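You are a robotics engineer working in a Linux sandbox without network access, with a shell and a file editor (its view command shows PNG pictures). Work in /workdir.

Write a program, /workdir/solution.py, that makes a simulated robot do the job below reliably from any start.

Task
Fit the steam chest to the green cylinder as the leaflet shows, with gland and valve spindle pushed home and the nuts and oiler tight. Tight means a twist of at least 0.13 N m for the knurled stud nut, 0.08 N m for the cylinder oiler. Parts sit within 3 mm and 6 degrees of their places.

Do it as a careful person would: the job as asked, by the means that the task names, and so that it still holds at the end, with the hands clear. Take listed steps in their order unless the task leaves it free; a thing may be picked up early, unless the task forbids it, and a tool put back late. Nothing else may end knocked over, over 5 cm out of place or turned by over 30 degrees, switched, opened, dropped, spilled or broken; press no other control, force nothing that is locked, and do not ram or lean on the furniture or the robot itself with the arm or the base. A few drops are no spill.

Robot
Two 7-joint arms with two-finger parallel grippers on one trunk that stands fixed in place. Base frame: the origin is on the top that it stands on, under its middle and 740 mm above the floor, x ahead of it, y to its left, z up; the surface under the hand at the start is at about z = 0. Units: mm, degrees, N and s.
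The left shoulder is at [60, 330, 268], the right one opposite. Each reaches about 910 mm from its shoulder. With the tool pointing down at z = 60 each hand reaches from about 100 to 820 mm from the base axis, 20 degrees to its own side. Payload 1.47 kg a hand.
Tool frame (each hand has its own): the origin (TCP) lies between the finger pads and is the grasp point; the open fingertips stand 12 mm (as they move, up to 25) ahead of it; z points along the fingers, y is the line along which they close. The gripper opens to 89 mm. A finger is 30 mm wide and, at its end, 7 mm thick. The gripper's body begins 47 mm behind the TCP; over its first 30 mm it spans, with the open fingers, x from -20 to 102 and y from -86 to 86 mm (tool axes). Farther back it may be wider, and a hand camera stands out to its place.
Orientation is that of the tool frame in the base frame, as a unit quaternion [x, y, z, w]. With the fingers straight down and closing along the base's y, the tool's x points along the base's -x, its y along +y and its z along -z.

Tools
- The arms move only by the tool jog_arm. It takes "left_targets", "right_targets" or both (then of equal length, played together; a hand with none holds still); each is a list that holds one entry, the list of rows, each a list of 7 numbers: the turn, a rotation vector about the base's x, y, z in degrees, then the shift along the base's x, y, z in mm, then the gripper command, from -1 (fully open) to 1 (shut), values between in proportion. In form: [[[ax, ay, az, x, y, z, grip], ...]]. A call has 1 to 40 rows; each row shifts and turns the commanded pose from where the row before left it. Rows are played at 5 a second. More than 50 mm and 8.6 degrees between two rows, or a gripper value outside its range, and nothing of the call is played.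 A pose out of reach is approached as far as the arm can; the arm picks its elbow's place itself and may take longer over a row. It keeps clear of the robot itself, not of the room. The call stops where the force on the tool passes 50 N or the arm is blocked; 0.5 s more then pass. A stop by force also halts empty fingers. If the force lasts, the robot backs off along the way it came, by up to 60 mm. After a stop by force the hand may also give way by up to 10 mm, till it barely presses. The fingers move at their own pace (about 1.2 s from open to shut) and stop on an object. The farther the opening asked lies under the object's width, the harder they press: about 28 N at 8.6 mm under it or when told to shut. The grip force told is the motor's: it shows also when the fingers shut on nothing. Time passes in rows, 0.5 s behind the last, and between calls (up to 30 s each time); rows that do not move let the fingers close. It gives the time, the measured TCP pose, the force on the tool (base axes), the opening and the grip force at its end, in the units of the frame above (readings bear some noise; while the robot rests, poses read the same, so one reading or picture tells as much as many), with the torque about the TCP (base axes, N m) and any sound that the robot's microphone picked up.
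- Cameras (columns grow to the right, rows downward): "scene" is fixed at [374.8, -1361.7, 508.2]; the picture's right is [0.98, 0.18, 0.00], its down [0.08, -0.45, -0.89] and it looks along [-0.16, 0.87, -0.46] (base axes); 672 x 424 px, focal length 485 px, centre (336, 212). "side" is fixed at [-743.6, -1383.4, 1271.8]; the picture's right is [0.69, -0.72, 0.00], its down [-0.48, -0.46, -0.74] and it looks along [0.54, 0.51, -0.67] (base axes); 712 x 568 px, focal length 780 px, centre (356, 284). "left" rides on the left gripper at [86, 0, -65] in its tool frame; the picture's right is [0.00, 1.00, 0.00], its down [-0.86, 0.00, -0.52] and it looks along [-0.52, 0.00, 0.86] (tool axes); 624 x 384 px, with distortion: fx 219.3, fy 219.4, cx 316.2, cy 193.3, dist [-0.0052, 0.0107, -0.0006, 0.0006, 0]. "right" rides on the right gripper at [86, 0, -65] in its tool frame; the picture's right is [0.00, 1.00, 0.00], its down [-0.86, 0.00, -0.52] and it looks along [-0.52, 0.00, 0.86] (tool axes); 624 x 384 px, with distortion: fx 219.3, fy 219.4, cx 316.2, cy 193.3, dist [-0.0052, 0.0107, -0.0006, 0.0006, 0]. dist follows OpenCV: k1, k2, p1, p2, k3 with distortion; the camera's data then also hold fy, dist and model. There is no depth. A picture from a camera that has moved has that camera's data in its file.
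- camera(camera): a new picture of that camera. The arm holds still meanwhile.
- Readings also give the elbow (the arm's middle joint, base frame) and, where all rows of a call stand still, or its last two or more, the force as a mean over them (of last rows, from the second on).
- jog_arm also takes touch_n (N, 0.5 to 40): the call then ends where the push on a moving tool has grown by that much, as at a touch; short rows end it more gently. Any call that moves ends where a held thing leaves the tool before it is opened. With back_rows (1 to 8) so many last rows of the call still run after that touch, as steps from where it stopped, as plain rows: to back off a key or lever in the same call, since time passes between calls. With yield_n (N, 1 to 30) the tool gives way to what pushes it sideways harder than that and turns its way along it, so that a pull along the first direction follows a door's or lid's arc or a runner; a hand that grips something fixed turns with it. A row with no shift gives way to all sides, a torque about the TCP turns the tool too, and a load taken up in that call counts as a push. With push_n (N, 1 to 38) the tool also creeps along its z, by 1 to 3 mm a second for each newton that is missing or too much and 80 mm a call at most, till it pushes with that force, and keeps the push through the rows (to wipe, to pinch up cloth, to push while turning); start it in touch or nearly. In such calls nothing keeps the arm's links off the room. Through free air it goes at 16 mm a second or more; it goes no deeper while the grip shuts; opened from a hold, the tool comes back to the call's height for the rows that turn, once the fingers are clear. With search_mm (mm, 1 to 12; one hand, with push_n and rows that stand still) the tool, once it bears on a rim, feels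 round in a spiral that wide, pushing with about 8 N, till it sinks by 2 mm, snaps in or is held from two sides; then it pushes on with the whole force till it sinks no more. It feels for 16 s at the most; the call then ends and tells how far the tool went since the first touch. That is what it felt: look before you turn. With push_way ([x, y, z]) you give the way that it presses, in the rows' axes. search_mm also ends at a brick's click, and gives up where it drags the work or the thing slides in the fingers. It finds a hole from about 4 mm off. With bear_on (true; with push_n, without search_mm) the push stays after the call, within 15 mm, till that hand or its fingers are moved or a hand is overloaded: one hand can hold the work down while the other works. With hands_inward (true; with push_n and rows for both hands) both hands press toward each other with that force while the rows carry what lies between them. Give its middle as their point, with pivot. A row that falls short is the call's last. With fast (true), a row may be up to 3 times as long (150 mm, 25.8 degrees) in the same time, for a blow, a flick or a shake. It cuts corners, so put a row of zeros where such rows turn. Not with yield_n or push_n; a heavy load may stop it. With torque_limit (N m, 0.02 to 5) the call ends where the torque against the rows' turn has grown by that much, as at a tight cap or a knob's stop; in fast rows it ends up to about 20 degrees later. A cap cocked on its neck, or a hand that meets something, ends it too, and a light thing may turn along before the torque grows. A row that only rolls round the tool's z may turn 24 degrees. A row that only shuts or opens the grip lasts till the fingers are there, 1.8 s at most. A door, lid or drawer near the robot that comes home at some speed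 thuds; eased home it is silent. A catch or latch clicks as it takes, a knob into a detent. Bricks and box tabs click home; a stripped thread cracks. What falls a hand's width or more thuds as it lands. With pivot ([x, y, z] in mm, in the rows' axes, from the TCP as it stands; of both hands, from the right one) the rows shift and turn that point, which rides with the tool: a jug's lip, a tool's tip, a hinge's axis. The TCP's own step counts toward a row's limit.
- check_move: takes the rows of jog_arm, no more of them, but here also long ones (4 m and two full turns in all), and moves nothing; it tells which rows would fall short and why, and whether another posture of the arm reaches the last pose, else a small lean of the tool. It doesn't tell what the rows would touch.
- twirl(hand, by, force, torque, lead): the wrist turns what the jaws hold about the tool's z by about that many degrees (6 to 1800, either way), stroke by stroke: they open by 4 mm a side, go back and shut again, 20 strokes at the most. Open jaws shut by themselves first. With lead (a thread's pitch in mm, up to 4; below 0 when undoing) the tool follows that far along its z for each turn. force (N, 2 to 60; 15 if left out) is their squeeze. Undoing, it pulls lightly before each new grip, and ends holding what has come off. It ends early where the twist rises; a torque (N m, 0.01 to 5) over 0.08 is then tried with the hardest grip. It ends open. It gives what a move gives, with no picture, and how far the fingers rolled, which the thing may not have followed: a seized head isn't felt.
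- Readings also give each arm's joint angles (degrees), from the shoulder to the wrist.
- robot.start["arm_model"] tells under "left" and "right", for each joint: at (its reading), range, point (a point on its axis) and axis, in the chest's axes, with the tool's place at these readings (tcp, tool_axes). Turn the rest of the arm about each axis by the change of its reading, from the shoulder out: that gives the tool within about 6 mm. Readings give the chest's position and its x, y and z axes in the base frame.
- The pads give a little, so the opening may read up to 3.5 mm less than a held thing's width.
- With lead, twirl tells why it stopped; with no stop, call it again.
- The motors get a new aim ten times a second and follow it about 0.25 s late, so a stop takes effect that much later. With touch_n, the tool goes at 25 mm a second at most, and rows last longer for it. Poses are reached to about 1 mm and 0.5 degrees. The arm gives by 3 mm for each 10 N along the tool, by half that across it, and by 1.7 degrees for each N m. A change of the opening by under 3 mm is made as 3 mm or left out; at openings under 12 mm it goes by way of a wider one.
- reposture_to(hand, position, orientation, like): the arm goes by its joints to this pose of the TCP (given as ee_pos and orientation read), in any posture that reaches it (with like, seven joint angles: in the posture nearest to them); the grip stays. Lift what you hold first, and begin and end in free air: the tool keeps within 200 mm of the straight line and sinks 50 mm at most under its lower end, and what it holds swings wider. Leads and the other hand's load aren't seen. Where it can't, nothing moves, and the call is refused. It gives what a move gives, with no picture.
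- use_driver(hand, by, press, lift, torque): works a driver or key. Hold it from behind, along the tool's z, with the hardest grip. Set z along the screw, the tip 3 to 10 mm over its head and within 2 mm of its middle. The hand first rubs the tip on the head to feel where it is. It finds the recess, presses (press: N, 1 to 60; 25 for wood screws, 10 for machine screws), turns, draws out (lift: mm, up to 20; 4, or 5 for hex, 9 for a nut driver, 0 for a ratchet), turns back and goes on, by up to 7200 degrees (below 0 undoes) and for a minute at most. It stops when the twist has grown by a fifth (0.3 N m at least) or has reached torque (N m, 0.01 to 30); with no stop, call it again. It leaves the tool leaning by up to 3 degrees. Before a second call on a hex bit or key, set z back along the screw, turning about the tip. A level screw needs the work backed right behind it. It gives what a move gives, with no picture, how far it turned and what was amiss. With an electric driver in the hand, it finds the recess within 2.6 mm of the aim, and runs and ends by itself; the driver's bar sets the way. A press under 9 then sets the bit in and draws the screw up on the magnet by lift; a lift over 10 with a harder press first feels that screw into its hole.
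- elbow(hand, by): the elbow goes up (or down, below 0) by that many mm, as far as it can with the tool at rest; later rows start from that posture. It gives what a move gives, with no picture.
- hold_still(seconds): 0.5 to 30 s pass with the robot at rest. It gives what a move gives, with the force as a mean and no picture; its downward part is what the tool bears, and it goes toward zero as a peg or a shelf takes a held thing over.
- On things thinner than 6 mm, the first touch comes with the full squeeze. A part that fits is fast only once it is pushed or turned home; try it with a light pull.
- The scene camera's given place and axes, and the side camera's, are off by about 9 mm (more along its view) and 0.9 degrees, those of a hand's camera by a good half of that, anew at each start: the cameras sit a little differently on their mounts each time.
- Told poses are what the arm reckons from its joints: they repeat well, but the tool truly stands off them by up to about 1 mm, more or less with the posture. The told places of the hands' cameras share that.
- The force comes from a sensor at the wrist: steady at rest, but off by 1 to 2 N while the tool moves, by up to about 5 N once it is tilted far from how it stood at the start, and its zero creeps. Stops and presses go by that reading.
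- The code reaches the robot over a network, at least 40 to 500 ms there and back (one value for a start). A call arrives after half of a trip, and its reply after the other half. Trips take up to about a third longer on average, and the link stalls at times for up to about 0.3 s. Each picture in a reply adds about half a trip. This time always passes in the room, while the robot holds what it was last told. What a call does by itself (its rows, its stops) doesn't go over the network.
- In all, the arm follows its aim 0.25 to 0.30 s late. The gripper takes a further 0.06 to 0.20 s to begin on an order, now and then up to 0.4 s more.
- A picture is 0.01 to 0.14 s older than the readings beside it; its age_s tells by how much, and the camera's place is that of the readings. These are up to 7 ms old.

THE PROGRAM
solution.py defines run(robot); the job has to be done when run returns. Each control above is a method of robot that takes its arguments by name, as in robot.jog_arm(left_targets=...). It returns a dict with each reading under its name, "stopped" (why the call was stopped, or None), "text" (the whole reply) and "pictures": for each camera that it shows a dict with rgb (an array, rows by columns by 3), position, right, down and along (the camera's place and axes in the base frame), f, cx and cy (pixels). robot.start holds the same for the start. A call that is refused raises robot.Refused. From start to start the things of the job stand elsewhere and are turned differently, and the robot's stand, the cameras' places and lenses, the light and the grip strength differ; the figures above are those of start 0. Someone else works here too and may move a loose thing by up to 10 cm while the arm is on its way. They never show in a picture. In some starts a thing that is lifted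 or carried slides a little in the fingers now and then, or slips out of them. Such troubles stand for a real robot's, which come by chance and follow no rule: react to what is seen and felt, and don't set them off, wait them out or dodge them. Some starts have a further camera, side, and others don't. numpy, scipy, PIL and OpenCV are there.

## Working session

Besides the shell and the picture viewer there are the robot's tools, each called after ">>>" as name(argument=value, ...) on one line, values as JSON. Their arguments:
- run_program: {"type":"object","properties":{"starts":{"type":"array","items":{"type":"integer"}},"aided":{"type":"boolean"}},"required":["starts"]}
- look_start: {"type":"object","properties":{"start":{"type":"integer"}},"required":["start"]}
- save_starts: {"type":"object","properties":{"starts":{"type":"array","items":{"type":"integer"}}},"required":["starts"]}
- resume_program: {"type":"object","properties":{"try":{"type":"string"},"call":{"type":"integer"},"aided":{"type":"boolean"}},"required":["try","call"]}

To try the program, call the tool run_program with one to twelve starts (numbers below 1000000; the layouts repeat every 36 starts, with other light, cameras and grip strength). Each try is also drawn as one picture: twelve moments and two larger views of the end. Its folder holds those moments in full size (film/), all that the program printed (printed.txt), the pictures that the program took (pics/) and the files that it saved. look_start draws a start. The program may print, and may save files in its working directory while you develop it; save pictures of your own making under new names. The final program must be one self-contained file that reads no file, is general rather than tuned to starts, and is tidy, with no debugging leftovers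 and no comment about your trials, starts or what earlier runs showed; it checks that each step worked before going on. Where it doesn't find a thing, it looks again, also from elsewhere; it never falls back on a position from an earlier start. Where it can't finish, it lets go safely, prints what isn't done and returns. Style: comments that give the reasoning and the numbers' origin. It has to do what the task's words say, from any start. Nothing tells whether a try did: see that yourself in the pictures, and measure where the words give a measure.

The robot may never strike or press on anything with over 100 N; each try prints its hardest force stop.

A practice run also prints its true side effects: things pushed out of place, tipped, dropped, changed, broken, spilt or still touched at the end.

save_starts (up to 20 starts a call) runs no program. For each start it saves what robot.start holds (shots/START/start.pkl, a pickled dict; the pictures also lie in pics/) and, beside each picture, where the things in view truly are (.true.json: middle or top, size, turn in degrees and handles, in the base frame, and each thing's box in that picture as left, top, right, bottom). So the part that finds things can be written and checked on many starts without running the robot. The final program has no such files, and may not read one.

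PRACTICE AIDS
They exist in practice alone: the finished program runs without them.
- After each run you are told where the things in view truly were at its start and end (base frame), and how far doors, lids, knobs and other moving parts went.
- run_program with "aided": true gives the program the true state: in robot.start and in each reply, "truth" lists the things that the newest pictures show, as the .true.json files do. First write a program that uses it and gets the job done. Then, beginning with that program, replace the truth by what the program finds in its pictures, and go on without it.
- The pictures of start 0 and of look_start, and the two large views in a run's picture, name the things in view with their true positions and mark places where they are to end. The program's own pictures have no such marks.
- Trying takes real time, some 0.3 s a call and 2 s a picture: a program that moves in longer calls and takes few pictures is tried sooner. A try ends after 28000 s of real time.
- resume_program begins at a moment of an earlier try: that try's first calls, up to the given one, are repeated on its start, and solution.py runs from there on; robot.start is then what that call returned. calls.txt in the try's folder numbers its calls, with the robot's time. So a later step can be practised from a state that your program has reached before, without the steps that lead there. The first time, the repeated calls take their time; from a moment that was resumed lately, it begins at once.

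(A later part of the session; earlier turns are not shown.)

```bash
cd /workdir; cat src/f_job.py
```

```text
# ------------------------------------------------------------------------------------------
# Knowing where things are, and moving them about
# ------------------------------------------------------------------------------------------
class Bench:
    """The two arms, and what is known of the things before them."""

    def __init__(self, robot):
        self.left, self.right = self.arms = [Arm(robot, "left"), Arm(robot, "right")]
        self.cylinder = None
        self.fitted = []        # the parts on it, in the leaflet's order
        self.parts = []         # all others
        self.stands = []        # the gaskets' rack and the spindle's rest
        self.heights = None     # of the leaflet and the other kits
        self.ready = self.bore_known = False
        self.searches = 0

    def assembly(self):
        return [self.cylinder] * bool(self.cylinder) + self.fitted

    def loose(self, kind=None):
        """The parts that are known to lie somewhere."""
        return [part for part in self.parts if kind in (None, part.kind) and not part.lost
                and not any(part is arm.holding for arm in self.arms)]

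    def things(self, without=None):
        return [thing for thing in self.assembly() + self.loose() + self.stands
                if thing is not without]

    def ground(self, without=None):
        return Ground(self.things(without), self.heights)

    def park(self, arm):
        """Out to the arm's own side, clear of the other arm wherever that may work."""
        side = np.sign(arm.shoulder[1])
        if not arm.parked:
            arm.opening = FULL_OPENING
            self.go(arm, tool_pose((160, 690 * side, 300), 180 + 60 * side))
            arm.parked = True

    def use(self, arm):
        self.park(self.left if arm is self.right else self.right)

    def go(self, arm, goal, then=()):
        if not any(arm.travel(goal, self.ground(), then, berth) for berth in (0, 50, 110)):
            raise Setback(f"the {arm.side} arm finds no way")

    def clear_of_ground(self, arm, tool, room=10):
        """A tool pose, raised if need be until the hand and its load have that much room."""
        sink = self.ground().room(apply(tool, arm.body()), room)
        return moved(tool, max(0, room - sink) * Z)

    # ---- taking stock --------------------------------------------------------------------
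    def survey(self, x=330, z=250):
        """Pictures of the whole mat from above, every 230 mm. The kit lies within about half
        a metre of the cylinder, which stands before the robot."""
        views, middle = [], self.cylinder and self.cylinder.pose[1, 3]
        for arm, side in ((self.left, 1), (self.right, -1)):
            for y in side * np.array([115, 345, 575, 805]):
                far = abs(y) > 400 and side > 0 if middle is None else abs(y - middle) > 600
                self.use(arm)
                arm.opening = FULL_OPENING
                if not far and arm.travel(tool_pose((x, y, z), 180 + 90 * side, -20), self.ground()):
                    views.append(arm.look())
                    for cylinder in find(views[-1], ["cylinder"]) if middle is None else ():
                        middle = cylinder.pose[1, 3] if cylinder.score > 1.3 else None
        return views

    def take_stock(self, views, as_laid_out):
        """The loose parts are those that the views show best, as many as the kit has left.
        Earlier ones that they don't show make up the number."""
        found, assembly = [], self.assembly()
        for view in views:
            for part in find(view, list(HOLDS), assembly, as_laid_out):
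                part.score += 0.4 * share_in_sight(view, part, assembly) \
                    - norm(part.centre - view.camera[:3, 3]) / 1500
                if abs(part.centre[1] - self.cylinder.pose[1, 3]) < 620:
                    found.append(part)
        found, earlier = best_apart(found), [] if as_laid_out else self.parts
        earlier = [part for part in earlier if not any(
            other.kind == part.kind and overlap(part, other) for other in found)]
        self.parts, self.bore_known = [], False
        for part in found + sorted(earlier, key=lambda p: not (p.lost or perched(p))):
            if sum(other.kind == part.kind for other in self.fitted + self.parts) < COUNTS[part.kind]:
                self.parts.append(part)
        self.stands = [] if as_laid_out else self.stands
        for part in self.parts:
            if on_stand(part) and (as_laid_out or not any(overlap(s, part) for s in self.stands)):
                part.stand = Thing(STANDS[part.kind], part.pose)
                self.stands.append(part.stand)
        heights = map_the_rest(views, self.things())
        self.heights = heights if as_laid_out else np.minimum(self.heights, heights)

    def set_up(self):
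        """Find the cylinder and the parts, and calibrate both cameras on them."""
        views = []
        for x in (330, 220, 420):
            views += self.survey(x)
            if self.cylinder is None:
                found = best_apart([thing for view in views for thing in find(view, ["cylinder"])])
                if not found:
                    continue
                self.cylinder = found[0]
                self.cylinder.pose = found[0].pose @ pose(yaw=90 - 90 * rod_end(views, found[0]))
                self.take_stock(views, True)
            for arm in (self.right, self.left):
                views += [] if arm.calibrated else self.calibrate(arm)
            self.take_stock(views, True)
            if len(self.parts) == sum(COUNTS.values()) - 1:
                break
        if self.cylinder is None:
            raise Setback("the cylinder is nowhere to be seen")
        self.ready = True

    def calibrate(self, arm):
        """Calibrate on the cylinder or, if that is far from this arm, on one of the plates.
        Returns the views taken."""
        def awkwardness(thing):
            return abs(norm((thing.pose[:3, 3] - arm.shoulder)[:2]) - 400) \
                - 150 * (thing is self.cylinder)

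        self.use(arm)
        plates = [part for part in self.loose() if part.kind in ("gasket", "chest", "cover")]
        for anchor in sorted([self.cylinder] + plates, key=awkwardness):
            views, away = [], heading(anchor.pose[:3, 3] - arm.shoulder)
            for yaw, aside in ((90, -40), (90, 40), (180, 0), (270, 0)):
                z = 160 if anchor is self.cylinder else anchor.centre[2] + 100
                tool = tool_pose((*anchor.pose[:2, 3], z), away + yaw) @ pose((-10, aside, 0))
                if arm.travel(self.clear_of_ground(arm, tool), self.ground()):
                    views.append(arm.look())
            before, copy = arm.mount_error, anchor.at(anchor.pose)
            if len(views) >= 3 and calibrate(views, copy) > 0.55:
                anchor.pose, arm.calibrated = copy.pose, True
                return views
            arm.mount_error = before
        raise Setback(f"the {arm.side} camera could not be calibrated")

    # ---- looking closely -----------------------------------------------------------------
    def measure_assembly(self, view, search=True):
        """Fit the cylinder, and the parts on it within their play. It stands loose, so it is
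        searched for farther off if it is not where it was. Without a search it is only adjusted
        by as much as the arm's errors change over a short way."""
        cylinder, riders, held = self.cylinder, self.fitted, view.arm.holding
        others, before = self.things() + [held] * bool(held), [t.pose for t in self.assembly()]
        if len(view.visible_edges(cylinder, others, riders)[0]) < 50:
            return
        spreads = {cylinder: np.array([1.5, 1.5, 0.7, 0.1, 0.1, 0.7]) * (1 if search else 0.4),
                   **{part: [0.3, 0.3, 0.1, 0.1, 0.1, 0.3] for part in riders}}
        near, far, enough = (4, 0.5, 1.5, 0.75), (110, 2, 21, 3), 0.4
        for scans in ([near], [far, near]) if search else [[]]:
            for reach, spacing, *turns in scans:
                level = pose((*cylinder.pose[:2, 3], 0), heading(cylinder.pose[:, 0]))
                carry(cylinder, riders, level)
                view.scan(cylinder, lattice((X, reach, spacing), (Y, reach, spacing)),
                          lattice((Z, *turns)), others, riders)
            fit_edges([view], spreads, others)
            support = view.support(cylinder, others, riders)
            note("assembly", ps(cylinder.pose), round(support, 2), len(view.visible_edges(cylinder, others, riders)[0]))
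            if support > enough:
                return
            enough = max(0.45, support + 0.2)
            for thing, at in zip(self.assembly(), before):
                thing.pose = at

    def now_lies(self, part, at):
        """Note a part's pose. As long as it lies as it was laid out, that shows its stand's."""
        if norm(np.r_[difference(part.pose, at)]) > 15:
            part.stand, part.failed_grips = None, []
        part.pose, part.lost = at, False
        if part.stand:
            part.stand.pose = at

    def notice(self, view, wanted):
        """Follow up the loose parts around the wanted one: they may have been moved. Returns
        whether the view shows the wanted one."""
        if perched(wanted):
            self.measure_assembly(view)
        known, seen, doubtful = self.assembly(), [], []
        unhidden = view.unhidden(known)
        for part in self.loose():
            if norm(part.centre - wanted.centre) < 150 and share_in_sight(view, part, known) > 0.5:
                copy = part.at(part.pose)
                sharpen(view, copy, known)
                edges = view.support(copy, known)
                copy.score = edges + likeness(view, copy, unhidden)
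                if copy.score > 1.45 or edges > (0.5 if perched(part) else 0.85):
                    self.now_lies(part, copy.pose)
                    seen.append(part)
                elif copy.score > 1.05 and edges > 0.5:
                    doubtful.append(copy)
        missed = [part for part in self.loose() if part not in seen and not perched(part)
                  and norm(part.centre - wanted.centre) < 260]
        kinds = sorted({part.kind for part in missed})
        for found in best_apart(doubtful + find(view, kinds, known + seen)):
            same = [part for part in self.parts if part.kind == found.kind and part not in seen]
            part = min(same, key=lambda p: norm(p.centre - found.centre), default=None)
            if part in missed and norm(part.centre - found.centre) < 150 and (
                    found.score > 1.3 or part is wanted and overlap(part, found)):
                self.now_lies(part, found.pose)
                self.bore_known &= part.kind != "chest"
                seen.append(part)
        for chest in seen:
            end = bore_end(view, chest, known + self.loose()) if chest.kind == "chest" else 0
            if end:
                chest.pose, self.bore_known = chest.pose @ pose(yaw=90 - 90 * end), True
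        return wanted in seen

    def views_of(self, point, sides):
        """Pictures of a point, each from one of the sides (headings from it to the camera),
        taken by whichever arm gets there more easily."""
        options = []
        for arm, side, lean in itertools.product(self.arms, sides, (0, -20, 20)):
            # The camera is then 200 mm away, and looks down at 50 degrees.
            tool = tool_pose(point, side + 180, lean) @ pose((40, 0, -90))
            options.append((arm.strain(tool) + 0.5 * abs(lean) + 40 * arm.parked, len(options),
                            arm, side, tool))
        done = []
        for strain, _, arm, side, tool in sorted(options):
            if strain < np.inf and side not in done:
                self.use(arm)
                arm.opening = FULL_OPENING
                if arm.travel(self.clear_of_ground(arm, tool), self.ground()):
                    done.append(side)
                    yield arm.look()

    def look_for(self, part):
        """Look from three sides at where a part was last known to be, and failing that over
        the whole mat. Each search takes other sides than the one before."""
        self.searches += 1
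        sides, place = 35 * self.searches + np.array([0, 90, 180, 270]), part.centre
        if part.lost:
            # It may have come to lie on top of anything near, so the hand stays above that.
            place[2] = self.ground().height(place, 35) + 15
        for second_look in (False, True):
            views = []
            for view in itertools.islice(self.views_of(place, sides), 3):
                if not part.lost and self.notice(view, part):
                    return
                if not views and norm((place - self.cylinder.centre)[:2]) < 120:
                    self.measure_assembly(view)
                views.append(view)
            part.lost, self.bore_known = True, self.bore_known and part.kind != "chest"
            found = make_out(views, part.kind, place, self.things()) if len(views) > 1 else None
            note("make_out", part.kind, found and (ps(found.pose), np.round(found.detail, 2), perched(found)))
            if found:
                self.now_lies(part, found.pose)
                if second_look or norm(found.centre - place) < 70:
                    return
            place, sides = found.centre if found else place * (1, 1, 0), sides + 45
            part.lost = True
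        self.take_stock(self.survey((330, 220, 420)[self.searches % 3], 210), False)
        raise Setback(f"the {part.kind} is not where it was")

    def find_bore(self, chest):
        ends = heading(chest.pose[:, 0]) + np.array([0, 180, 35, 215, -35, 145])
        for view in self.views_of(chest.centre, ends):
            if not self.notice(view, chest):
                self.look_for(chest)
            if self.bore_known:
                return
        raise Setback("neither end of the chest could be seen")

    # ---- handling ------------------------------------------------------------------------
    def pick_up(self, part, goals, screwed=False):
        """Close the fingers on a part so that it can be brought to one of the goals. Returns
        the plan, or None if no arm has such a grip."""
        out_of_reach, seen_by, seen_from = [], None, None
        for _ in range(6):
            if part.kind == "chest" and not self.bore_known:
                self.find_bore(part)
            for plan in plans(self.arms, part, goals, self.ground(part), screwed):
                arm, tool = plan.arm, part.pose @ plan.grip
                if not any(other is arm and norm(difference(at, tool)[1]) < 8
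                           for other, at in out_of_reach):
                    self.use(arm)
                    arm.opening = plan.opening
                    if arm.travel(above(tool), self.ground(), [tool, above(tool, 32)]):
                        break
                    out_of_reach.append((arm, tool))
            else:
                return None
            # The arm's errors change with its posture, so the last look is from about here.
            if arm is seen_by and norm(np.r_[difference(seen_from, arm.aim)]) < 35:
                self.grasp(plan, part)
                return plan
            seen_from = arm.aim
            seen_by = arm if self.notice(arm.look(), part) else self.look_for(part)
        raise Setback(f"the {part.kind} could not be made out from close by")

    def grasp(self, plan, part):
        """Come down on a part, and close the fingers."""
        arm, tool, width = plan.arm, part.pose @ plan.grip, plan.hold.width
        note("grasp", part.kind, plan.hold[:2], "pinch" * (plan.hold is PINCH), tp(tool), plan.lift)
        part.failed_grips.append((arm, tool))       # until it has worked
        if plan.hold is PINCH:
            # The fingertips advance by 2 mm as they close, which presses them to the ground.
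            arm.move(above(tool, 4), step=4, touch_n=6)
            arm.move(above(tool, -5), step=1, touch_n=2, touching=True)
            there = arm.tool[2, 3] < tool[2, 3] + 1
        else:
            arm.move(tool, step=4, touch_n=6)
            there = norm(difference(arm.tool, tool)[0]) < 2.5
        if there:
            # The fingers press hardest from 8.6 mm under the width on.
            arm.grip(width - 10 if width > 24 else 0)
        if not there or not -4.5 < arm.width - width < 2:
            part.lost = True
            raise Setback(f"the fingers did not get hold of the {part.kind}")
        # The fingers centre it between them; along the pads, it is where the hand came to stop.
        off = apply(inv(arm.tool), tool[:3, 3]) * (1, 0, plan.hold is not PINCH)
        arm.holding, arm.in_hand, arm.held_width = part, moved(inv(plan.grip), off), arm.width
        arm.taken_from, part.stand = None if perched(part) else part.pose, None
        part.failed_grips.pop()

    @staticmethod
    def lift(arm):
        arm.shift(6 * Z, step=3, touching=True)
        arm.move(above(arm.aim, 26), step=8)

    def measure_load(self, view):
        """Where the held part really is. It can slide between the pads and swing about the
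        closing direction, but little else. Returns whether it could be made out."""
        arm, part = view.arm, view.arm.holding
        (x, y, z), axes = view.tool[:3, :3].T, arm.in_hand[:3, :3]
        pads = apply(inv(arm.in_hand), tip_reach(arm.width) * Z)
        motions = np.array([np.r_[size * way, ORIGIN] for size, way in zip((1.5, 0.4, 0.8), axes)]
                           + [np.r_[np.radians(size) * np.cross(pads, way), size * way]
                              for size, way in zip((0.3, 0.8, 0.4), axes)]).T
        for shifts, turns, spread, enough in (
                (lattice((x, 3, 0.3), (y, 1.2, 0.3)), [ORIGIN], motions, 0.5),
                (lattice((x, 12, 0.7), (z, 10, 1)), lattice((y, 24, 3)), 2 * motions, 0.4)):
            part.pose = view.tool @ arm.in_hand
            if match(view, part, shifts, turns, spread, self.assembly()) > enough:
                measured = inv(view.tool) @ part.pose
                shift, degrees = difference(arm.in_hand, measured)
                if part.kind == "gland":        # it goes into its bore at any roll
                    arm.in_hand = measured @ pose(roll=-degrees @ measured[:3, 0])
                elif part.kind != "valve" or norm(shift) > 2.5 or norm(degrees) > 3:
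                    # The valve's distance shows poorly: unless it has slid, the grip tells more.
                    arm.in_hand = measured
                return True
        return False

    @staticmethod
    def let_go(arm):
        """Open by 5 mm a side, and lift the hand off."""
        arm.holding = arm.way_out = None
        arm.grip(arm.width + 12)
        arm.move(above(arm.aim, 10), step=4, touching=True)
        arm.move(above(arm.aim, 35), step=15, touching=True)

    def put_down(self, arm, goal, berth=0):
        """Set the held part down at a pose on the bench; False if the arm can't get there."""
        part, tool = arm.holding, goal @ inv(arm.in_hand)
        if not arm.travel(moved(tool, 30 * Z), self.ground(), [moved(tool, 10 * Z)], berth):
            return False
        seen = self.measure_load(arm.look())
        tool = goal @ inv(arm.in_hand)
        if not arm.move(moved(tool, 5 * Z), step=5, touch_n=6):
            arm.move(moved(tool, -2 * Z), step=1, touch_n=2, touching=True)
        self.now_lies(part, goal)
        part.lost = not seen or arm.tool[2, 3] > tool[2, 3] + 3
        self.let_go(arm)
        return True

    def clear_hands(self):
        """After a setback, bring both hands out into free air. What one of them still holds is
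        put back, or else on a free spot, or at worst on whatever is under it."""
        for arm in self.arms:
            part, arm.aim = arm.holding, arm.tool
            if not part and not arm.parked and self.ground().room(apply(arm.aim, arm.body()), 10) < 30:
                self.let_go(arm)
            if part and arm.way_out is not None:
                self.withdraw(arm)
            if part:
                as_held = moved(part.pose, -part.centre * (1, 1, 0)
                                - apply(part.pose, part.shape.corners)[:, 2].min() * Z)
                goals = [pose(spot, yaw) @ as_held for yaw in (0, 90, -90, 180)
                         for spot in self.free_spots(part)]
                if not any(goal is not None and self.put_down(arm, goal)
                           for goal in [arm.taken_from] + goals):
                    arm.shift((20 - arm.aim[2, 3]) * Z, step=4, touch_n=4, touching=True)
                    self.let_go(arm)
                    part.lost = True
                part.lost |= perched(part)

    @staticmethod
    def withdraw(arm):
        """Take a part back along the way to its seat."""
        arm.move(arm.way_out, step=3, touch_n=10, touching=True)
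        arm.way_out = None

    def crowding(self, part, spots):
        """For each spot, a cost for what would be in the hand's way if the part lay there."""
        ground, ways = self.ground(part), Shape.spokes(Z, 16)
        under, beside, around = (
            np.max([ground.height(spots + r * way, 12) for r in radii for way in ways], 0)
            for radii in (np.arange(0, part.shape.radius + 6, 12), part.shape.radius + np.array([15, 35]),
                          range(60, 141, 20)))
        robot = np.minimum(column_gap(spots), norm(spots, axis=1) + 60)
        return 2000 * (under > 1) + 15 * beside + 2 * around + 3 * np.maximum(0, 290 - robot)

    def free_spots(self, part):
        """Three places with room for a part, near it and in easy reach of the arm that works
        at the cylinder."""
        spots = patch(range(200, 441, 20), self.cylinder.pose[1, 3] + np.arange(-300, 301, 20))
        cost, chosen = self.crowding(part, spots) + 0.5 * norm(spots - part.centre, axis=1), []
        for spot in spots[np.argsort(cost)]:
            if len(chosen) < 3 and all(norm(spot - other) > 90 for other in chosen):
                chosen.append(spot)
        return chosen

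    def rearrange(self, part):
        """Set a part down in the open, the right way up. If one move can't do that, tip it part
        of the way, or turn it so that the hand can come at it from the side of its top. Returns
        whether there is a grip for that."""
        places = []
        for (number, spot), (resting, _), yaw in itertools.product(
                enumerate(self.free_spots(part)), RESTING[part.kind], range(0, 360, 45)):
            at = pose(spot, yaw) @ resting
            shift, degrees = difference(part.pose, at)
            if not on_stand(part.at(at)) and (norm(shift) > 60 or norm(degrees) > 40):
                wrist = spot + WRIST * unit(at[:3, 2] + 1.1 * Z)
                cost = 10 * number + min(100, *(arm.strain_at(wrist) for arm in self.arms))
                if at[2, 2] < 0.9:
                    cost += 150 + 50 * (angle_between(at[2, :3], part.pose[2, :3]) < 20)
                places.append((at, cost))
        plan = self.pick_up(part, places)
        if plan is None:
            return False
        self.lift(plan.arm)
        if not any(self.put_down(plan.arm, plan.goal, berth) for berth in (0, 50)):
            raise Setback(f"the {plan.arm.side} arm finds no way")
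        return True

    def shove(self, part):
        """Slide a part that the fingers can't get round some 60 mm into the open, with their
        shut tips. Returns whether there is room for that."""
        ground, corners = self.ground(part), apply(part.pose, part.shape.corners)
        ways, options = Shape.spokes(Z, 12), []
        foot = np.r_[part.centre[:2], max(corners[:, 2].min(), 0)]
        for way, crowding in zip(ways, self.crowding(part, foot * (1, 1, 0) + 60 * ways)):
            behind = foot + (((corners - foot) @ way).min() - 22) * way
            path = np.vstack([corners + d * way for d in (20, 35, 50, 65)])
            if part.stand or ground.height(path).max() > foot[2] + 1 or nearness(path) > 80:
                continue
            for arm, yaw, lean in itertools.product(self.arms, range(0, 360, 30), (0, 20, -20)):
                tool = tool_pose(behind + (3 + 0.26 * abs(lean)) * Z, yaw, lean) @ pose(-tip_reach(0) * Z)
                options.append((0.2 * crowding + arm.strain(tool) + 0.3 * abs(lean) + 12 * arm.parked,
                                len(options), arm, tool, way))
        for cost, _, arm, tool, way in sorted(options):
            if cost < np.inf and all(
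                    ground.room(apply(at, finger_points(0)), 3) > 1 and body_cost(at, 0, ground) < np.inf
                    for at in (moved(tool, d * way) for d in (0, 25, 50, 75))):
                self.use(arm)
                arm.opening = 0
                if arm.travel(above(tool), self.ground(), [tool, moved(tool, 75 * way)]):
                    note("shove", part.kind, tp(tool), way)
                    if not arm.move(tool, step=4, touch_n=5):
                        arm.shift(75 * way, step=4, touch_n=7)
                    pushed = max((arm.tool - tool)[:3, 3] @ way - 12, 0)
                    part.pose = moved(part.pose, pushed * way)
                    arm.move(above(moved(arm.aim, -5 * way)), step=10, touching=True)
                    return True
        return False

    def neighbours(self, part):
        """The parts that lie within a finger's width of one, the nearest first."""
        gaps = {other: norm(other.centre - part.centre) - other.shape.radius - part.shape.radius
                for other in self.loose() if other is not part and not other.stand}
        return sorted((other for other in gaps if gaps[other] < 35), key=gaps.get)

    def choose(self, kind):
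        """The part of this kind to take next. One that has fallen may lie in the way, so it
        goes first."""
        for x in (330, 220, 420):
            if not any(part.kind == kind for part in self.parts):
                self.take_stock(self.survey(x, 210), False)
        part = min((part for part in self.parts if part.kind == kind), default=None,
                   key=lambda p: (not p.lost, not perched(p), norm(p.centre - self.cylinder.centre)))
        if part is None:
            raise Setback(f"no {kind} is to be seen")
        if part.lost:
            self.look_for(part)
        return part

    def fetch(self, part, seats, screwed):
        """Close the fingers on a part, ready for one of the seats. Returns the plan and that seat."""
        for _ in range(6):
            if part.lost:
                self.look_for(part)
            cylinder = self.cylinder.pose       # as it is known now; it may be measured anew
            plan = self.pick_up(part, [(cylinder @ seat, 0) for seat in seats], screwed)
            if plan:
                return plan, inv(cylinder) @ plan.goal
            if not (self.rearrange(part) or self.shove(part)
                    or any(map(self.rearrange, self.neighbours(part)))):
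                break
        part.lost = True        # perhaps it does not lie as it seemed to
        raise Setback(f"there is no grip from which the {part.kind} can be fitted")
```

```bash
cd /workdir; cat src/g_steps.py
```

```text
# ------------------------------------------------------------------------------------------
# The assembly
# ------------------------------------------------------------------------------------------
def any_yaw(place, step):
    return [pose(place, yaw) for yaw in range(0, 360, step)]


def any_roll(place, step):
    return [pose(place, roll=roll) for roll in range(0, 360, step)]


# A step of the leaflet, in the cylinder's frame. The part goes to one of its seats along way,
# from lead mm before it, where it is still 4 to 6 mm clear. It counts as fitted within slack of
# its seat. One that is screwed on goes the last mm on a thread, until it takes the twist.
Step = collections.namedtuple("Step", "name kind seats way lead slack thread pitch twist",
                              defaults=(0, 0, 0))
STEPS = [
    Step("the first gasket", "gasket", any_yaw(78 * Z, 180), -Z, 56, (2, 2, 1.5)),
    # The chest's window leaves the valve 1 mm on either side.
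    Step("the slide valve", "valve", any_yaw(78 * Z, 180), -Z, 8, (1.9, 1.15, 1.5)),
    Step("the chest", "chest", [pose(80 * Z)], -Z, 54, (2, 2, 1.5)),
    Step("the gland", "gland", any_roll((48, 0, 93), 60), -X, 18, (2.5, 2.5, 2.5)),
    Step("the valve spindle", "spindle", any_roll((62, 0, 93), 20), -X, 110, (3, 2.5, 2.5)),
    Step("the second gasket", "gasket", any_yaw(106 * Z, 180), -Z, 28, (2, 2, 2)),
    Step("the cover", "cover", any_yaw(108 * Z, 180), -Z, 26, (2, 2, 2)),
    *(Step(f"nut {number}", "nut", any_yaw(stud + 116 * Z, 30), -Z, 18, (2.5, 2.5, 2), 5, 0.8, 0.13)
      for number, stud in enumerate(STUDS, 1)),
    Step("the oiler", "oiler", any_yaw(126 * Z, 30), -Z, 12, (2.5, 2.5, 2), 3.5, 1.0, 0.08),
]


class Job(Bench):
    TRIES = 10      # for each step

    # ---- where a part stands, compared with its seat -------------------------------------
    def offset(self, part, step):
        """The seat nearest to a part, and the part's shift and angle from it. A part with many
        seats is round, and may stand turned any way about its axis."""
        at = inv(self.cylinder.pose) @ part.pose
        seat = min(step.seats, key=lambda seat: norm(difference(seat, at)[1]))
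        shift, degrees = difference(seat, at)
        return seat, shift, norm(np.cross(degrees, step.way) if len(step.seats) > 2 else degrees)

    def seated(self, part, step, more_slack=0):
        _, shift, angle = self.offset(part, step)
        beyond = np.clip(shift @ step.way, 0, 2)        # it can't be: that is the camera's error
        return (np.abs(shift - beyond * step.way) - more_slack < step.slack).all() and angle < 4

    def on_its_way(self, part, step):
        """Whether a part is on its studs or in its bore, so that it can't be lifted away."""
        _, shift, angle = self.offset(part, step)
        return step.kind != "valve" and angle < 10 and norm(np.cross(shift, step.way)) < 4 \
            and -4 < -shift @ step.way < step.lead - 5

    def look_at_seat(self, arm, seat, grip, then=()):
        """A picture with the seat under the camera and any load out of the line of sight. The
        hand is turned as it is for fitting, so that the arm's errors are much the same."""
        at = self.cylinder.pose @ seat
        tool = rigid((at @ grip)[:3, :3], at[:3, 3]) @ pose((-45, 0, -80))
        if arm.holding and arm.holding.kind == "gland":     # it could fall into the open chest
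            out = self.cylinder.pose[:3, 0]
            tool = moved(tool, max(0, 75 - (tool - self.cylinder.pose)[:3, 3] @ out) * out)
        self.go(arm, self.clear_of_ground(arm, tool), then)
        return arm.look()

    def measure_at_seat(self, view, part, step):
        """Find a part at its seat or on the way there; returns whether it shows. Only the valve
        has no guide, and can be far off sideways."""
        seat, others = self.offset(part, step)[0], self.things()
        x, y, z = self.cylinder.pose[:3, :3].T
        way, reach = self.cylinder.pose[:3, :3] @ step.way, min(step.lead - 5, 30) / 2
        part.pose = self.cylinder.pose @ seat
        if step.kind == "valve":
            edges = match(view, part, lattice((x, 18, 0.5), (y, 5, 0.5)), lattice((z, 6, 2)),
                          [1, 1, 0.3, 0.3, 0.3, 1.5], others)
        else:
            edges = match(view, part, lattice((way, reach, 0.5), (y, 0.5, 0.5)) - reach * way,
                          [ORIGIN], [0.7, 0.7, 0.7, 1, 1, 1], others)
        colours = likeness(view, part, view.unhidden([view.arm.holding] * bool(view.arm.holding)))
        note("seated", part.kind, *self.offset(part, step)[1:], round(edges, 2), round(colours, 2))
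        return edges > 0.45 and edges + colours > 0.9

    def views_of_assembly(self, point, sides=(0, 45, -45, 90, -90)):
        return self.views_of(point, heading(self.cylinder.pose[:, 0]) + np.array(sides))

    def in_place(self, part, step, first_views=(), more_slack=0):
        """Whether a part is seen in its place, before two looks have shown it out of place or
        four not at all. How far the gland and the spindle are in shows best from the side."""
        views = self.views_of_assembly(part.centre) if step.way[2] else \
            self.views_of_assembly(self.cylinder.pose[:3] @ (65, 0, 93, 1), (90, -90, 60, -60))
        elsewhere, at = [], part.pose
        for view in itertools.islice(itertools.chain(first_views, views), 4):
            self.measure_assembly(view)
            if self.measure_at_seat(view, part, step):
                if self.seated(part, step, more_slack):
                    part.lost = False
                    return True
                elsewhere.append(part.pose)
                if len(elsewhere) == 2:
                    break
        part.pose, part.lost = (elsewhere[-1], False) if elsewhere else (at, True)
        return False

    # ---- bringing a part to its seat -----------------------------------------------------
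    def tool_before(self, arm, step, seat, distance):
        """Where the tool is when its load is that far from its seat."""
        return self.cylinder.pose @ pose(-distance * step.way) @ seat @ inv(arm.in_hand)

    def distance_left(self, arm, step, seat):
        return float((seat - inv(self.cylinder.pose) @ arm.tool @ arm.in_hand)[:3, 3] @ step.way)

    def go_to_start(self, arm, step, seat):
        start = self.tool_before(arm, step, seat, step.lead)
        arm.move(moved(start, max(arm.aim[2, 3] - start[2, 3], 0) * Z), step=20)
        arm.way_out = start
        if not arm.move(start, step=5, touch_n=5):
            arm.true_up(start)

    def take_aim(self, arm, step, seat):
        """Carry the load to the start of its way, measuring it and the assembly as it nears."""
        for _ in range(2):      # once more if the cylinder proves to have been moved
            before = self.cylinder.centre
            view = self.look_at_seat(arm, seat, inv(arm.in_hand), [
                self.tool_before(arm, step, seat, distance) for distance in (step.lead, 0)])
            self.measure_load(view)
            self.measure_assembly(view)
            if norm(self.cylinder.centre - before) < 8:
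                break
        self.go_to_start(arm, step, seat)
        # A level way starts far from that view, and nothing guides the valve.
        if step.way[2] == 0 or step.kind == "valve":
            view = arm.look()
            self.measure_load(view)
            self.measure_assembly(view, search=False)
            self.go_to_start(arm, step, seat)

    def slide_in(self, arm, step, seat, stop):
        """Advance the load at 6 mm a second until it bears, or is stop mm from its seat. The
        play on the studs is 0.7 mm and the arm is no truer than that, so a part often catches;
        from there on it is steered by feel alone. Returns whether it got there."""
        way, zero = self.cylinder.pose[:3, :3] @ step.way, arm.wrench
        left, catches = self.distance_left(arm, step, seat), 0
        for _ in range(12):
            before = left
            arm.shift((left - (stop or -2)) * way, step=1.2, touch_n=3, touching=True)
            arm.relax(zero, way)
            left = self.distance_left(arm, step, seat)
            note("slide", step.kind, round(left, 1), (arm.wrench - zero).ravel())
            catches = catches + 1 if left > before - 1 else 1
            # The distance is good to 2 mm or so; in doubt, a part is there if it goes no farther.
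            # The spindle may also have slid along the pads, which the camera can hardly tell.
            arrived = left < stop + (1.8 if catches == 1 else 8 if step.kind == "spindle" else 3.5)
            if arrived or catches > 4:
                break
            # Before it has entered, a part may be farther off than its play.
            arm.wiggle(way, 1.4 + 0.4 * (catches - 1) * (left > step.lead - 8))
            arm.relax(zero, way)
        if arrived and step.kind == "valve":
            arm.true_up(self.tool_before(arm, step, seat, 0))
        if arrived and step.way[2] == 0:
            # Push it home, with half of the force that would shift the cylinder. Then ease
            # off, or it would spring back when let go.
            arm.press([arm.aim] * 6, 6, way)
            arm.shift(0.3 * min((arm.force - zero[0]) @ way, 0) * way, touching=True)
            note("eased", round(self.distance_left(arm, step, seat), 1), (arm.wrench - zero).ravel())
        return arrived

    def insert(self, plan, step, seat):
        """Bring the held part to its seat, or to the start of its thread."""
        arm = plan.arm
        for _ in range(3):
            if arm.way_out is None:
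                self.take_aim(arm, step, seat)
            if self.slide_in(arm, step, seat, step.thread or plan.lift):
                return
            if step.kind == "spindle" and self.distance_left(arm, step, seat) < 28:
                return          # it would drag the gland out with it; push_home does the rest
            self.withdraw(arm)
        raise Setback(f"the {step.kind} catches on its way in")

    def screw_down(self, plan, step, seat):
        """Turn the part between the fingers until it is tight."""
        arm, planned = plan.arm, inv(plan.grip)
        shift, degrees = difference(arm.in_hand, planned)
        arm.holding = arm.way_out = None
        if norm(shift) > 2 or norm(degrees[:2]) > 2:
            # It has slid in the fingers, which have to turn about its axis.
            part_at, arm.in_hand = arm.tool @ arm.in_hand, planned
            arm.grip(plan.opening)
            arm.move(part_at @ plan.grip, step=2, angle=2, touch_n=6, touching=True)
        axis, took_twist = arm.tool[:3, 3], 0

        def twirl(degrees, over):
            # The strokes drift off the axis, and follow the pitch even if the part does not. The
            # fingers must not come to rub on the cover, which would pass for the twist.
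            z = arm.tool[2, 3] + max(0, 0.5 - self.distance_left(arm, step, seat))
            upright = tool_pose((*axis[:2], z), attitude(arm.tool)[0])
            if norm(np.r_[difference(arm.tool, upright)]) > 1.2:
                arm.move(upright, touching=True)
            return arm.twirl(degrees, step.twist + over, step.pitch)

        for _ in range(9):
            if twirl(1200, 0.005) < np.inf:
                # The wrist's reading scatters by 0.02 N m, so one stroke goes well over the
                # twist, or as far as the pads grip. After that the part has to stand fast.
                twirl(45, 0.06)
                took_twist += 1
                if twirl(45, 0.015) < 8 or took_twist == 4:
                    return
        raise Setback(f"the {step.kind} does not get tight")

    def bring(self, part, step):
        """Take a part, fit it and let go. Returns a view of it."""
        near = self.on_its_way(part, step) or self.seated(part, step, more_slack=5)
        plan, seat = self.fetch(part, [self.offset(part, step)[0]] if near else step.seats,
                                step.twist > 0)
        arm = plan.arm
        if not self.on_its_way(part, step):
            self.lift(arm)
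            self.insert(plan, step, seat)
        elif self.distance_left(arm, step, seat) > (step.thread or plan.lift) + 1:
            arm.way_out = self.tool_before(arm, step, seat, step.lead)
            self.insert(plan, step, seat)
        if step.twist:
            self.screw_down(plan, step, seat)
        self.let_go(arm)
        part.pose, arm.opening = self.cylinder.pose @ seat, FULL_OPENING
        return self.look_at_seat(arm, seat, plan.grip)

    def push_home(self, part, step):
        """Push the gland or the spindle in with the edge of the shut fingers, whose tips reach
        5 mm below its axis. Returns a view of it."""
        seat, out = step.seats[0], max(self.offset(part, step)[1][0], 0)
        end = part.shape.corners[:, 0].max()
        grips = [tool_pose((end + 15, 0, tip_reach(0) - 5), yaw) for yaw in (180, 0)]
        for arm, grip in sorted(itertools.product(self.arms, grips), key=lambda option: (
                option[0].strain(self.cylinder.pose @ seat @ option[1]) + 40 * option[0].parked)):
            self.use(arm)
            arm.opening, arm.in_hand = 0, inv(grip)
            start, home = (self.tool_before(arm, step, seat, d) for d in (out + 8, 0))
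            if arm.travel(moved(start, 30 * Z), self.ground(), [start, home]):
                if not arm.move(start, step=4, touch_n=5):
                    self.slide_in(arm, step, seat, 0)
                arm.shift(4 * self.cylinder.pose[:3, 0], step=2, touching=True)
                arm.shift(30 * Z, step=10, touching=True)
                arm.opening = FULL_OPENING
                return self.look_at_seat(arm, seat, grip)
        raise Setback(f"neither arm can get at the {step.kind}")

    # ---- the job as a whole --------------------------------------------------------------
    def unfit(self, part):
        self.fitted.remove(part)
        self.parts.append(part)
        part.step = None

    def take_off(self, part):
        """Take the last part off the assembly again, and set it down."""
        step = part.step
        self.unfit(part)
        arm = self.fetch(part, [self.offset(part, step)[0]], False)[0].arm
        arm.way_out = moved(arm.aim, -step.lead * self.cylinder.pose[:3, :3] @ step.way)
        self.clear_hands()

    def review(self):
        """Nothing holds the valve, or the gland without the spindle, so they may be knocked out
        of place. Then what has been fitted since is taken off again."""
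        for part in self.fitted:
            last = part is self.fitted[-1]
            if (part.kind == "valve" or part.kind == "gland" and last) \
                    and not self.in_place(part, part.step, more_slack=0 if last else 0.8):
                while self.fitted[-1] is not part:
                    self.take_off(self.fitted[-1])
                self.unfit(part)
                raise Setback(f"the {part.kind} has been knocked out of place")

    def dig_out(self):
        """The gland is small enough to fall into the open chest, where the fingers can't follow.
        Then the chest comes off again, and the valve too if need be."""
        while 0 < len(self.fitted) < 4 and any(part.kind == "gland" for part in self.parts):
            gland = self.choose("gland")
            x, y, z = apply(inv(self.cylinder.pose), gland.centre)
            if abs(x) > 40 or abs(y) > PLATE[1] or z < 70 or self.rearrange(gland):
                return
            if len(self.fitted) == 1:
                raise Setback("the gland lies between the studs, out of the fingers' reach")
            self.take_off(self.fitted[-1])
            gland.lost = True

    def fit(self, step, again):
        part, views = self.choose(step.kind), []
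        # The chest may push the valve as it comes down, and later on the spindle holds it.
        if not perched(part) and (len(self.fitted) == 3 or again and 2 <= len(self.fitted) <= 4):
            self.review()
        elif again:
            for view in itertools.islice(self.views_of_assembly(self.cylinder.centre + 30 * Z), 1):
                self.measure_assembly(view)
        if step.way[2] == 0 and self.on_its_way(part, step):
            views = [self.push_home(part, step)]
        elif step.twist or not self.seated(part, step):
            views = [self.bring(part, step)]
        if not self.in_place(part, step, views):
            raise Setback(f"the {step.kind} is not in its place")
        self.parts.remove(part)
        self.fitted.append(part)
        part.step = step
        if step is STEPS[-1]:
            # The gland and the spindle are only pushed in, and can work out while the nuts are
            # tightened. So the spindle, whose head bears on the gland, is pushed home once more.
            spindle = self.fitted[4]
            self.unfit(spindle)
            self.in_place(spindle, STEPS[4])

    def undone(self):
        return [step for step in STEPS if not any(part.step is step for part in self.fitted)]

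    def work(self, errors):
        """Go through the steps. After a setback the hands are cleared, and the step is taken up
        again from what is seen then."""
        setbacks, trouble = collections.Counter(), False
        while self.undone() and max(setbacks.values(), default=0) < self.TRIES:
            step = self.undone()[0]
            note("=====", len(self.fitted) + 1, step.name)
            try:
                if trouble:
                    self.clear_hands()
                    self.dig_out()
                if not self.ready:
                    self.set_up()
                self.fit(self.undone()[0], trouble)
                trouble = False
            except errors as error:
                print(f"Setback with {step.name}: {error}.")
                note("SETBACK", error)
                setbacks[step.name] += 1
                trouble = True


def run(robot):
    job, errors = Job(robot), (Setback, robot.Refused)
    job.work(errors)
    for tidy_up in (job.clear_hands, *(functools.partial(job.park, arm) for arm in job.arms)):
        try:
            tidy_up()
        except errors as error:
            print(f"While clearing the hands: {error}.")
    undone = ", ".join(step.name for step in job.undone())
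    print(f"Not fitted: {undone}." if undone else "The steam chest is fitted.")
```

```bash
cd /workdir; cat src/d_motion.py
```

```text
# ------------------------------------------------------------------------------------------
# Moving the arms
# ------------------------------------------------------------------------------------------
class Setback(Exception):
    """A step did not go as planned. It may be tried again."""


class FellShort(Setback):
    """The arm did not get where it was sent."""


DOWN = pose(pitch=180)
WRIST = 247             # how far the last joint lies behind the TCP
COLUMNS = np.array([(60, 330), (60, -330)])     # the arms stand on these, under their shoulders


def tool_pose(xyz, yaw, lean=0, roll=0):
    """Fingers down. At yaw 0 the camera is on the side of -x; a lean lowers the camera."""
    return pose(xyz, yaw, -lean, roll) @ DOWN


def attitude(tool):
    """Yaw, lean and roll, as tool_pose takes them."""
    m = tool @ DOWN
    return np.degrees([np.arctan2(m[1, 0], m[0, 0]), np.arcsin(np.clip(m[2, 0], -1, 1)),
                       np.arctan2(m[2, 1], m[2, 2])])


class Ground:
    """The height of all that stands on the bench, on a millimetre grid. The hands come from
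    above, so this is all that is needed to keep them clear."""
    CORNER, SIZE = np.array([-300, -1300]), np.array([1200, 2600])
    RING = np.array([(0, 0)] + [(np.cos(a), np.sin(a)) for a in np.arange(8) * np.pi / 4])

    def __init__(self, things, heights=None):
        self.z = np.zeros(self.SIZE, np.float32)
        solids = [apply(t.pose, corners) for t in things for _, corners, _ in t.shape.solids]
        for corners in sorted(solids, key=lambda c: c[:, 2].max()):
            cells = ((corners[:, :2] - self.CORNER)[:, ::-1] * 16).astype(np.int32)
            cv2.fillConvexPoly(self.z, cv2.convexHull(cells), corners[:, 2].max(), shift=4)
        if heights is not None:
            np.maximum(self.z, heights, out=self.z)

    def height(self, points, margin=0):
        """The greatest height within margin of each point."""
        cells = points[..., None, :2] + margin * self.RING - self.CORNER + 0.5
        i, j = np.moveaxis(np.clip(cells, 0, self.SIZE - 1).astype(int), -1, 0)
        return self.z[i, j].max(-1)

    def room(self, points, margin):
        """How far the points may sink, if they keep margin away from things sideways."""
        return (points[..., 2] - self.height(points, margin)).min(-1)


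def column_gap(points):
    return norm(points[..., None, :2] - COLUMNS, axis=-1).min(-1)


def nearness(points):
    """A cost for points near the robot itself. check_move keeps the hand 66 to 82 mm from a
    column's axis, by direction. The mast has a round foot, and a plate that juts out."""
    x, y, z = np.moveaxis(points, -1, 0)
    mast = (z < 115) & ((np.hypot(x, y) < 53) | (z > 75) & (x < 83) & (np.abs(y) < 32))
    gap = column_gap(points).min(-1)
    return np.where(mast.any(-1) | (gap < 62), np.inf, np.maximum(0, 88 - gap) ** 2 / 4)


class Arm:
    CRUISE = 200        # an empty hand's height: 25 mm of finger and 15 to spare over the oiler

    def __init__(self, robot, side):
        self.robot, self.side, self.reply = robot, side, robot.start
        model = robot.start["arm_model"][side]
        self.shoulder = np.add(robot.start["chest position"], model["point"][0])
        self.roll_sign = np.sign(np.dot(model["axis"][6], model["tool_axes"][2]))
        self.told_mount = inv(self.tool) @ camera_pose(robot.start["pictures"][side])
        self.mount_error, self.calibrated = np.eye(4), False
        self.mat_colour = np.array([-0.25, 0, 4.4])     # as View.colours last measured it
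        self.aim, self.landings = self.tool, 1      # the pose that the motors were last told
        self.opening = FULL_OPENING
        self.holding = self.in_hand = None          # a Thing, and its pose in the tool frame
        self.held_width = self.taken_from = None    # as it was taken: the opening, and its pose
        self.way_out = None                         # from a seat: the pose to withdraw to
        self.parked = False

    @property
    def tool(self):
        rotation = Rotation.from_quat(self.reply[self.side + "_orientation"]).as_matrix()
        return rigid(rotation, self.reply[self.side + "_ee_pos"])

    @property
    def width(self):
        return self.reply[self.side + "_width"]

    @property
    def force(self):
        return np.array(self.reply[self.side + "_force"], float)

    @property
    def wrench(self):
        """The force and the torque on the tool."""
        return np.array([self.force, self.reply[self.side + "_wrist_torque"]], float)

    @property
    def roll(self):
        """The last joint's angle, counted about the tool's z."""
        return self.roll_sign * self.reply[self.side + "_joint angles"][6]

    def look(self):
        return View(self.robot.camera(camera=self.side)["pictures"][self.side], self)

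    def rows(self, start, poses, step, angle):
        grip = float(np.clip(1 - 2 * self.opening / FULL_OPENING, -1, 1))
        rows = []
        for a, b in zip([start] + poses, poses):
            shift, degrees = difference(a, b)
            count = max(1, int(np.ceil(max(norm(shift) / step, norm(degrees) / angle) - 1e-6)))
            rows += [[*map(float, np.r_[degrees, shift] / count), grip]] * count
        return rows

    def take_reply(self, reply, touching):
        """Keep track of the commanded pose. The joints move in steps, so single readings
        scatter by 0.3 mm about it; in free air their running mean tells it better."""
        self.reply, self.parked = reply, False
        shift, degrees = difference(self.aim, self.tool)
        fell_short = not touching and (norm(shift) > 4 or norm(degrees) > 2)
        if reply["stopped"] or fell_short:
            self.aim, self.landings = self.tool, 0
        elif not touching:
            self.landings = min(self.landings + 1, 5)
            self.aim = moved(self.aim, shift / self.landings, degrees / self.landings)
        if self.holding:
            self.holding.pose = self.tool @ self.in_hand
            if "left the tool" in (reply["stopped"] or "") or self.width < self.held_width - 6:
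                part, self.holding = self.holding, None
                part.lost = True
                raise Setback(f"the {part.kind} slipped out of the fingers")
        if "passed its limit" in (reply["stopped"] or ""):
            raise Setback("the hand met something")
        if "leant on" in reply["text"] and not touching:
            raise FellShort("the arm met something")
        if fell_short and not reply["stopped"]:
            raise FellShort("the arm fell short of its aim")

    def move(self, *poses, step=40, angle=8, touching=False, **options):
        """Go through the poses in straight lines. Returns why the call ended early, or None."""
        rows = self.rows(self.aim, list(poses), step, angle)
        for first in range(0, len(rows), 40):
            for row in rows[first:first + 40]:
                self.aim = moved(self.aim, row[3:6], row[:3])
            reply = self.robot.jog_arm(**{self.side + "_targets": [rows[first:first + 40]]},
                                       **options)
            self.take_reply(reply, touching)
            if reply["stopped"]:
                return reply["stopped"]
        return None

    def shift(self, by, **options):
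        return self.move(moved(self.aim, by), **options)

    def true_up(self, goal):
        """The arm stops up to 1 mm off its aim; take that out, as far as the readings show it."""
        for _ in range(3):
            shift = (goal - self.tool)[:3, 3] * (1, 1, 0)
            if norm(shift) > 0.35:
                self.shift(np.clip(0.8 * shift, -1, 1), touching=True)

    def press(self, poses, newtons, way, **options):
        """Go through poses while the robot's force control keeps up a push along a way."""
        stopped = self.move(*poses, push_n=newtons, push_way=[float(c) for c in way],
                            touching=True, **options)
        self.aim = moved(self.aim, ((self.tool - self.aim)[:3, 3] @ way) * way)
        return stopped

    def wiggle(self, way, radius):
        """Push a part lightly along a way while it circles three times, out and back in, and
        rocks a little, so that it passes over the place where it drops in."""
        a = unit(np.cross(way, Y if abs(way[2]) > 0.5 else Z))
        b, phases = np.cross(way, a), np.linspace(0, np.pi, 25)[1:]
        self.press([moved(self.aim, radius * abs(np.sin(t)) ** 0.7
                          * (np.cos(6 * t) * a + np.sin(6 * t) * b), 0.4 * np.sin(10 * t) * way)
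                    for t in phases], 3, way)

    def relax(self, zero, way, turning=True):
        """Follow what has pushed the tool across a way, or twisted it, since the wrench read
        zero. The arm gives by 1.5 to 3 mm for 10 N, and by 1.7 degrees for each N m."""
        force, torque = self.wrench - zero
        force, torque = force - (force @ way) * way, (torque @ way) * way * turning
        if norm(force) > 1 or norm(torque) > 0.08:
            self.move(moved(self.aim, np.clip(0.2 * force, -2, 2), 1.7 * torque), touching=True)

    def grip(self, opening):
        self.opening = float(np.clip(opening, 0, FULL_OPENING))
        self.move(self.aim, touching=True)

    def twirl(self, degrees, twist, pitch):
        """Screw down what is between the fingers. Returns after how many degrees it took the
        twist; infinite if it never did."""
        self.holding = None
        self.take_reply(self.robot.twirl(hand=self.side, by=degrees, force=20, torque=twist,
                                         lead=pitch), touching=True)
        self.aim, self.opening = self.tool, self.width
        took_twist = "rose to the torque" in (self.reply["stopped"] or "")
        return self.reply["fingers rolled"] if took_twist else np.inf

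    def can_follow(self, poses):
        """Ask the robot whether the arm reaches all of these poses, one after the other."""
        for step in (60, 120, 240):     # check_move takes long rows, but no more than 40
            kept = [self.aim]
            for here, following in zip(poses, poses[1:]):
                (shift, degrees), onward = difference(kept[-1], here), difference(here, following)
                corner = min(norm(shift), norm(onward[0])) > 3 and \
                    angle_between(shift, onward[0]) > 50
                if corner or norm(shift) + 2 * norm(degrees) > step:
                    kept.append(here)
            if len(kept) <= 40:
                rows = self.rows(self.aim, kept[1:] + poses[-1:], 1e4, 180)
                try:
                    reply = self.robot.check_move(**{self.side + "_targets": [rows]})
                except self.robot.Refused:
                    return False
                return "fall short" not in reply["text"]
        return False

    def usual_roll(self, tool):
        """About where the last joint stands at a pose, with the elbow up."""
        return wrap(heading(tool[:3, 3] - self.shoulder) + 180 - attitude(tool)[0])

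    def out_in_the_open(self, place, berth):
        """A place moved ahead until the hand can turn freely there: 260 mm from the arm's
        own column, 200 mm from the other arm's and from the mast at the origin, plus berth."""
        place = np.array(place, float)
        x, y = self.shoulder[:2]
        for column_x, column_y, radius in ((x, y, 260), (x, -y, 200), (0, 0, 200)):
            radius += berth
            if abs(place[1] - column_y) < radius:
                place[0] = max(place[0], column_x + np.sqrt(radius ** 2
                                                            - (place[1] - column_y) ** 2))
        return place

    def routes(self, goal, ground, berth):
        """Lists of poses that lead to a goal, one for each way round that the wrist may have.
        The hand leaves the columns before it turns, and keeps 15 mm clear of the ground. With
        a wider berth, or if it leans far, it stands upright in between."""
        a, b = (np.r_[m[:3, 3], attitude(m)] for m in (self.aim, goal))
        usual = self.roll + wrap(self.usual_roll(self.aim) - self.roll)
        swing = wrap(heading(b[:3] - self.shoulder) - heading(a[:3] - self.shoulder))
        final = self.usual_roll(goal)
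        finals = [f for f in (final, final - 360 * np.sign(final)) if abs(f) < 215]
        for final in sorted(finals, key=lambda f: abs(f - usual) * (abs(f) < 185) + 9 * abs(f)
                            * (abs(f) >= 185)):
            b[3] = a[3] + swing - (final - usual)
            turning = abs(b[3] - a[3]) > 30
            stops, open_legs = [a, b], []
            if turning or berth or norm(b[:2] - a[:2]) > 110:
                leave, enter = (self.out_in_the_open(end, berth) for end in (a, b))
                upright = [g * (1, 1, 1, 1, 0, 0) if berth or turning and abs(g[4]) > 22 else g
                           for g in (leave, enter)]
                stops, open_legs = [a, leave, *upright, enter, b], [1, 2, 3]
            places, in_the_open = [a], [False]
            for leg, (p, q) in enumerate(zip(stops, stops[1:])):
                count = int(np.ceil(max(norm((q - p)[:2]) / 36, norm((q - p)[3:]) / 7.6)))
                for t in np.arange(1, count + 1) / max(count, 1):
                    place = p + (q - p) * t
                    places.append(self.out_in_the_open(place, berth) if leg in open_legs else place)
                    in_the_open.append(leg in open_legs)
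            places = np.array(places)
            places[:, 2] = self.heights(places, np.array(in_the_open), a[2], b[2], ground)
            poses = [tool_pose(p[:3], *p[3:]) for p in places]
            yield poses[int(places[0, 2] < a[2] + 1):] + [goal] * int(
                places[-1, 2] > b[2] + 0.01 or len(places) == 1)

    def heights(self, places, in_the_open, first, last, ground):
        """The tool's height along a way. The arm cuts corners by some 30 mm, so it rises that
        much ahead of a high thing, and it does not dip between two of them. A load is carried
        low, so that it can't fall far."""
        body, cruise = self.body(), 0 if self.holding else self.CRUISE
        run = np.r_[0, np.cumsum(norm(np.diff(places[:, :2], axis=0), axis=1))]
        needed = np.array([15 - ground.room(apply(tool_pose(p[:3] * (1, 1, 0), *p[3:]), body), 15)
                           for p in places])
        apart = np.abs(run[:, None] - run)
        z = (needed - 1.5 * np.maximum(apart - 36, 0)).max(1)
        z[[0, -1]] = needed[[0, -1]]
        climb = np.minimum(first + 1.5 * run, last + 1.5 * (run[-1] - run))
        z = np.maximum(z, np.where(in_the_open, np.minimum(climb, cruise), 0))
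        z = np.maximum(z, np.maximum(first - 1.2 * run, last - 1.2 * (run[-1] - run)))
        return np.minimum(np.maximum.accumulate(z), np.maximum.accumulate(z[::-1])[::-1])

    def body(self):
        """Points on the hand and on its load, in the tool frame."""
        load = [apply(self.in_hand, self.holding.shape.skin)] if self.holding else []
        return np.vstack([hand_shape(round(self.opening)).skin, *load])

    def travel(self, goal, ground, then=(), berth=0):
        """Go to a pose over whatever lies between; False if the arm can't, or can't go on to
        the poses in then."""
        for poses in self.routes(goal, ground, berth):
            if self.can_follow(poses + list(then)):
                way = [self.aim] + poses
                try:
                    stopped = self.move(*poses, step=49, angle=8.5)
                except FellShort:
                    # It keeps farther from the robot than the check foresaw: back out again.
                    reached = np.argmin([norm(np.r_[difference(self.tool, at)]) for at in way])
                    self.move(*way[reached::-1][:5], touching=True)
                    self.aim = self.tool
                    return False
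                if stopped:
                    raise Setback(stopped)
                return True
        return False

    def strain(self, tool):
        """How awkward a pose is likely to be for this arm; infinite if it is out of reach."""
        return self.strain_at(apply(tool, -WRIST * Z)) + 0.6 * max(0, abs(self.usual_roll(tool)) - 140)

    def strain_at(self, wrist):
        """The same for a place of the last joint. That reaches 724 mm from the shoulder, and
        check_move lets it come no nearer than some 190 mm to either column's axis."""
        wrist = wrist - self.shoulder
        radius = norm(wrist[:2])
        stretch = np.hypot(radius - 76, wrist[2]) + 76
        # The forearm also has to pass the mast, and the other arm's column with its bulky joints.
        mast, other = (norm(foot - np.clip(foot @ wrist[:2] / radius ** 2, 0, 1) * wrist[:2])
                       for foot in ((-50, 0) - self.shoulder[:2], -2 * self.shoulder[:2] * (0, 1)))
        if stretch > 730 or min(radius, other) < 180 or mast < 80:
            return np.inf
        return (0.6 * max(0, 250 - radius) + 0.3 * max(0, stretch - 620) + 0.02 * radius
                + 0.8 * max(0, 160 - mast) + 0.6 * max(0, 260 - other))
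```

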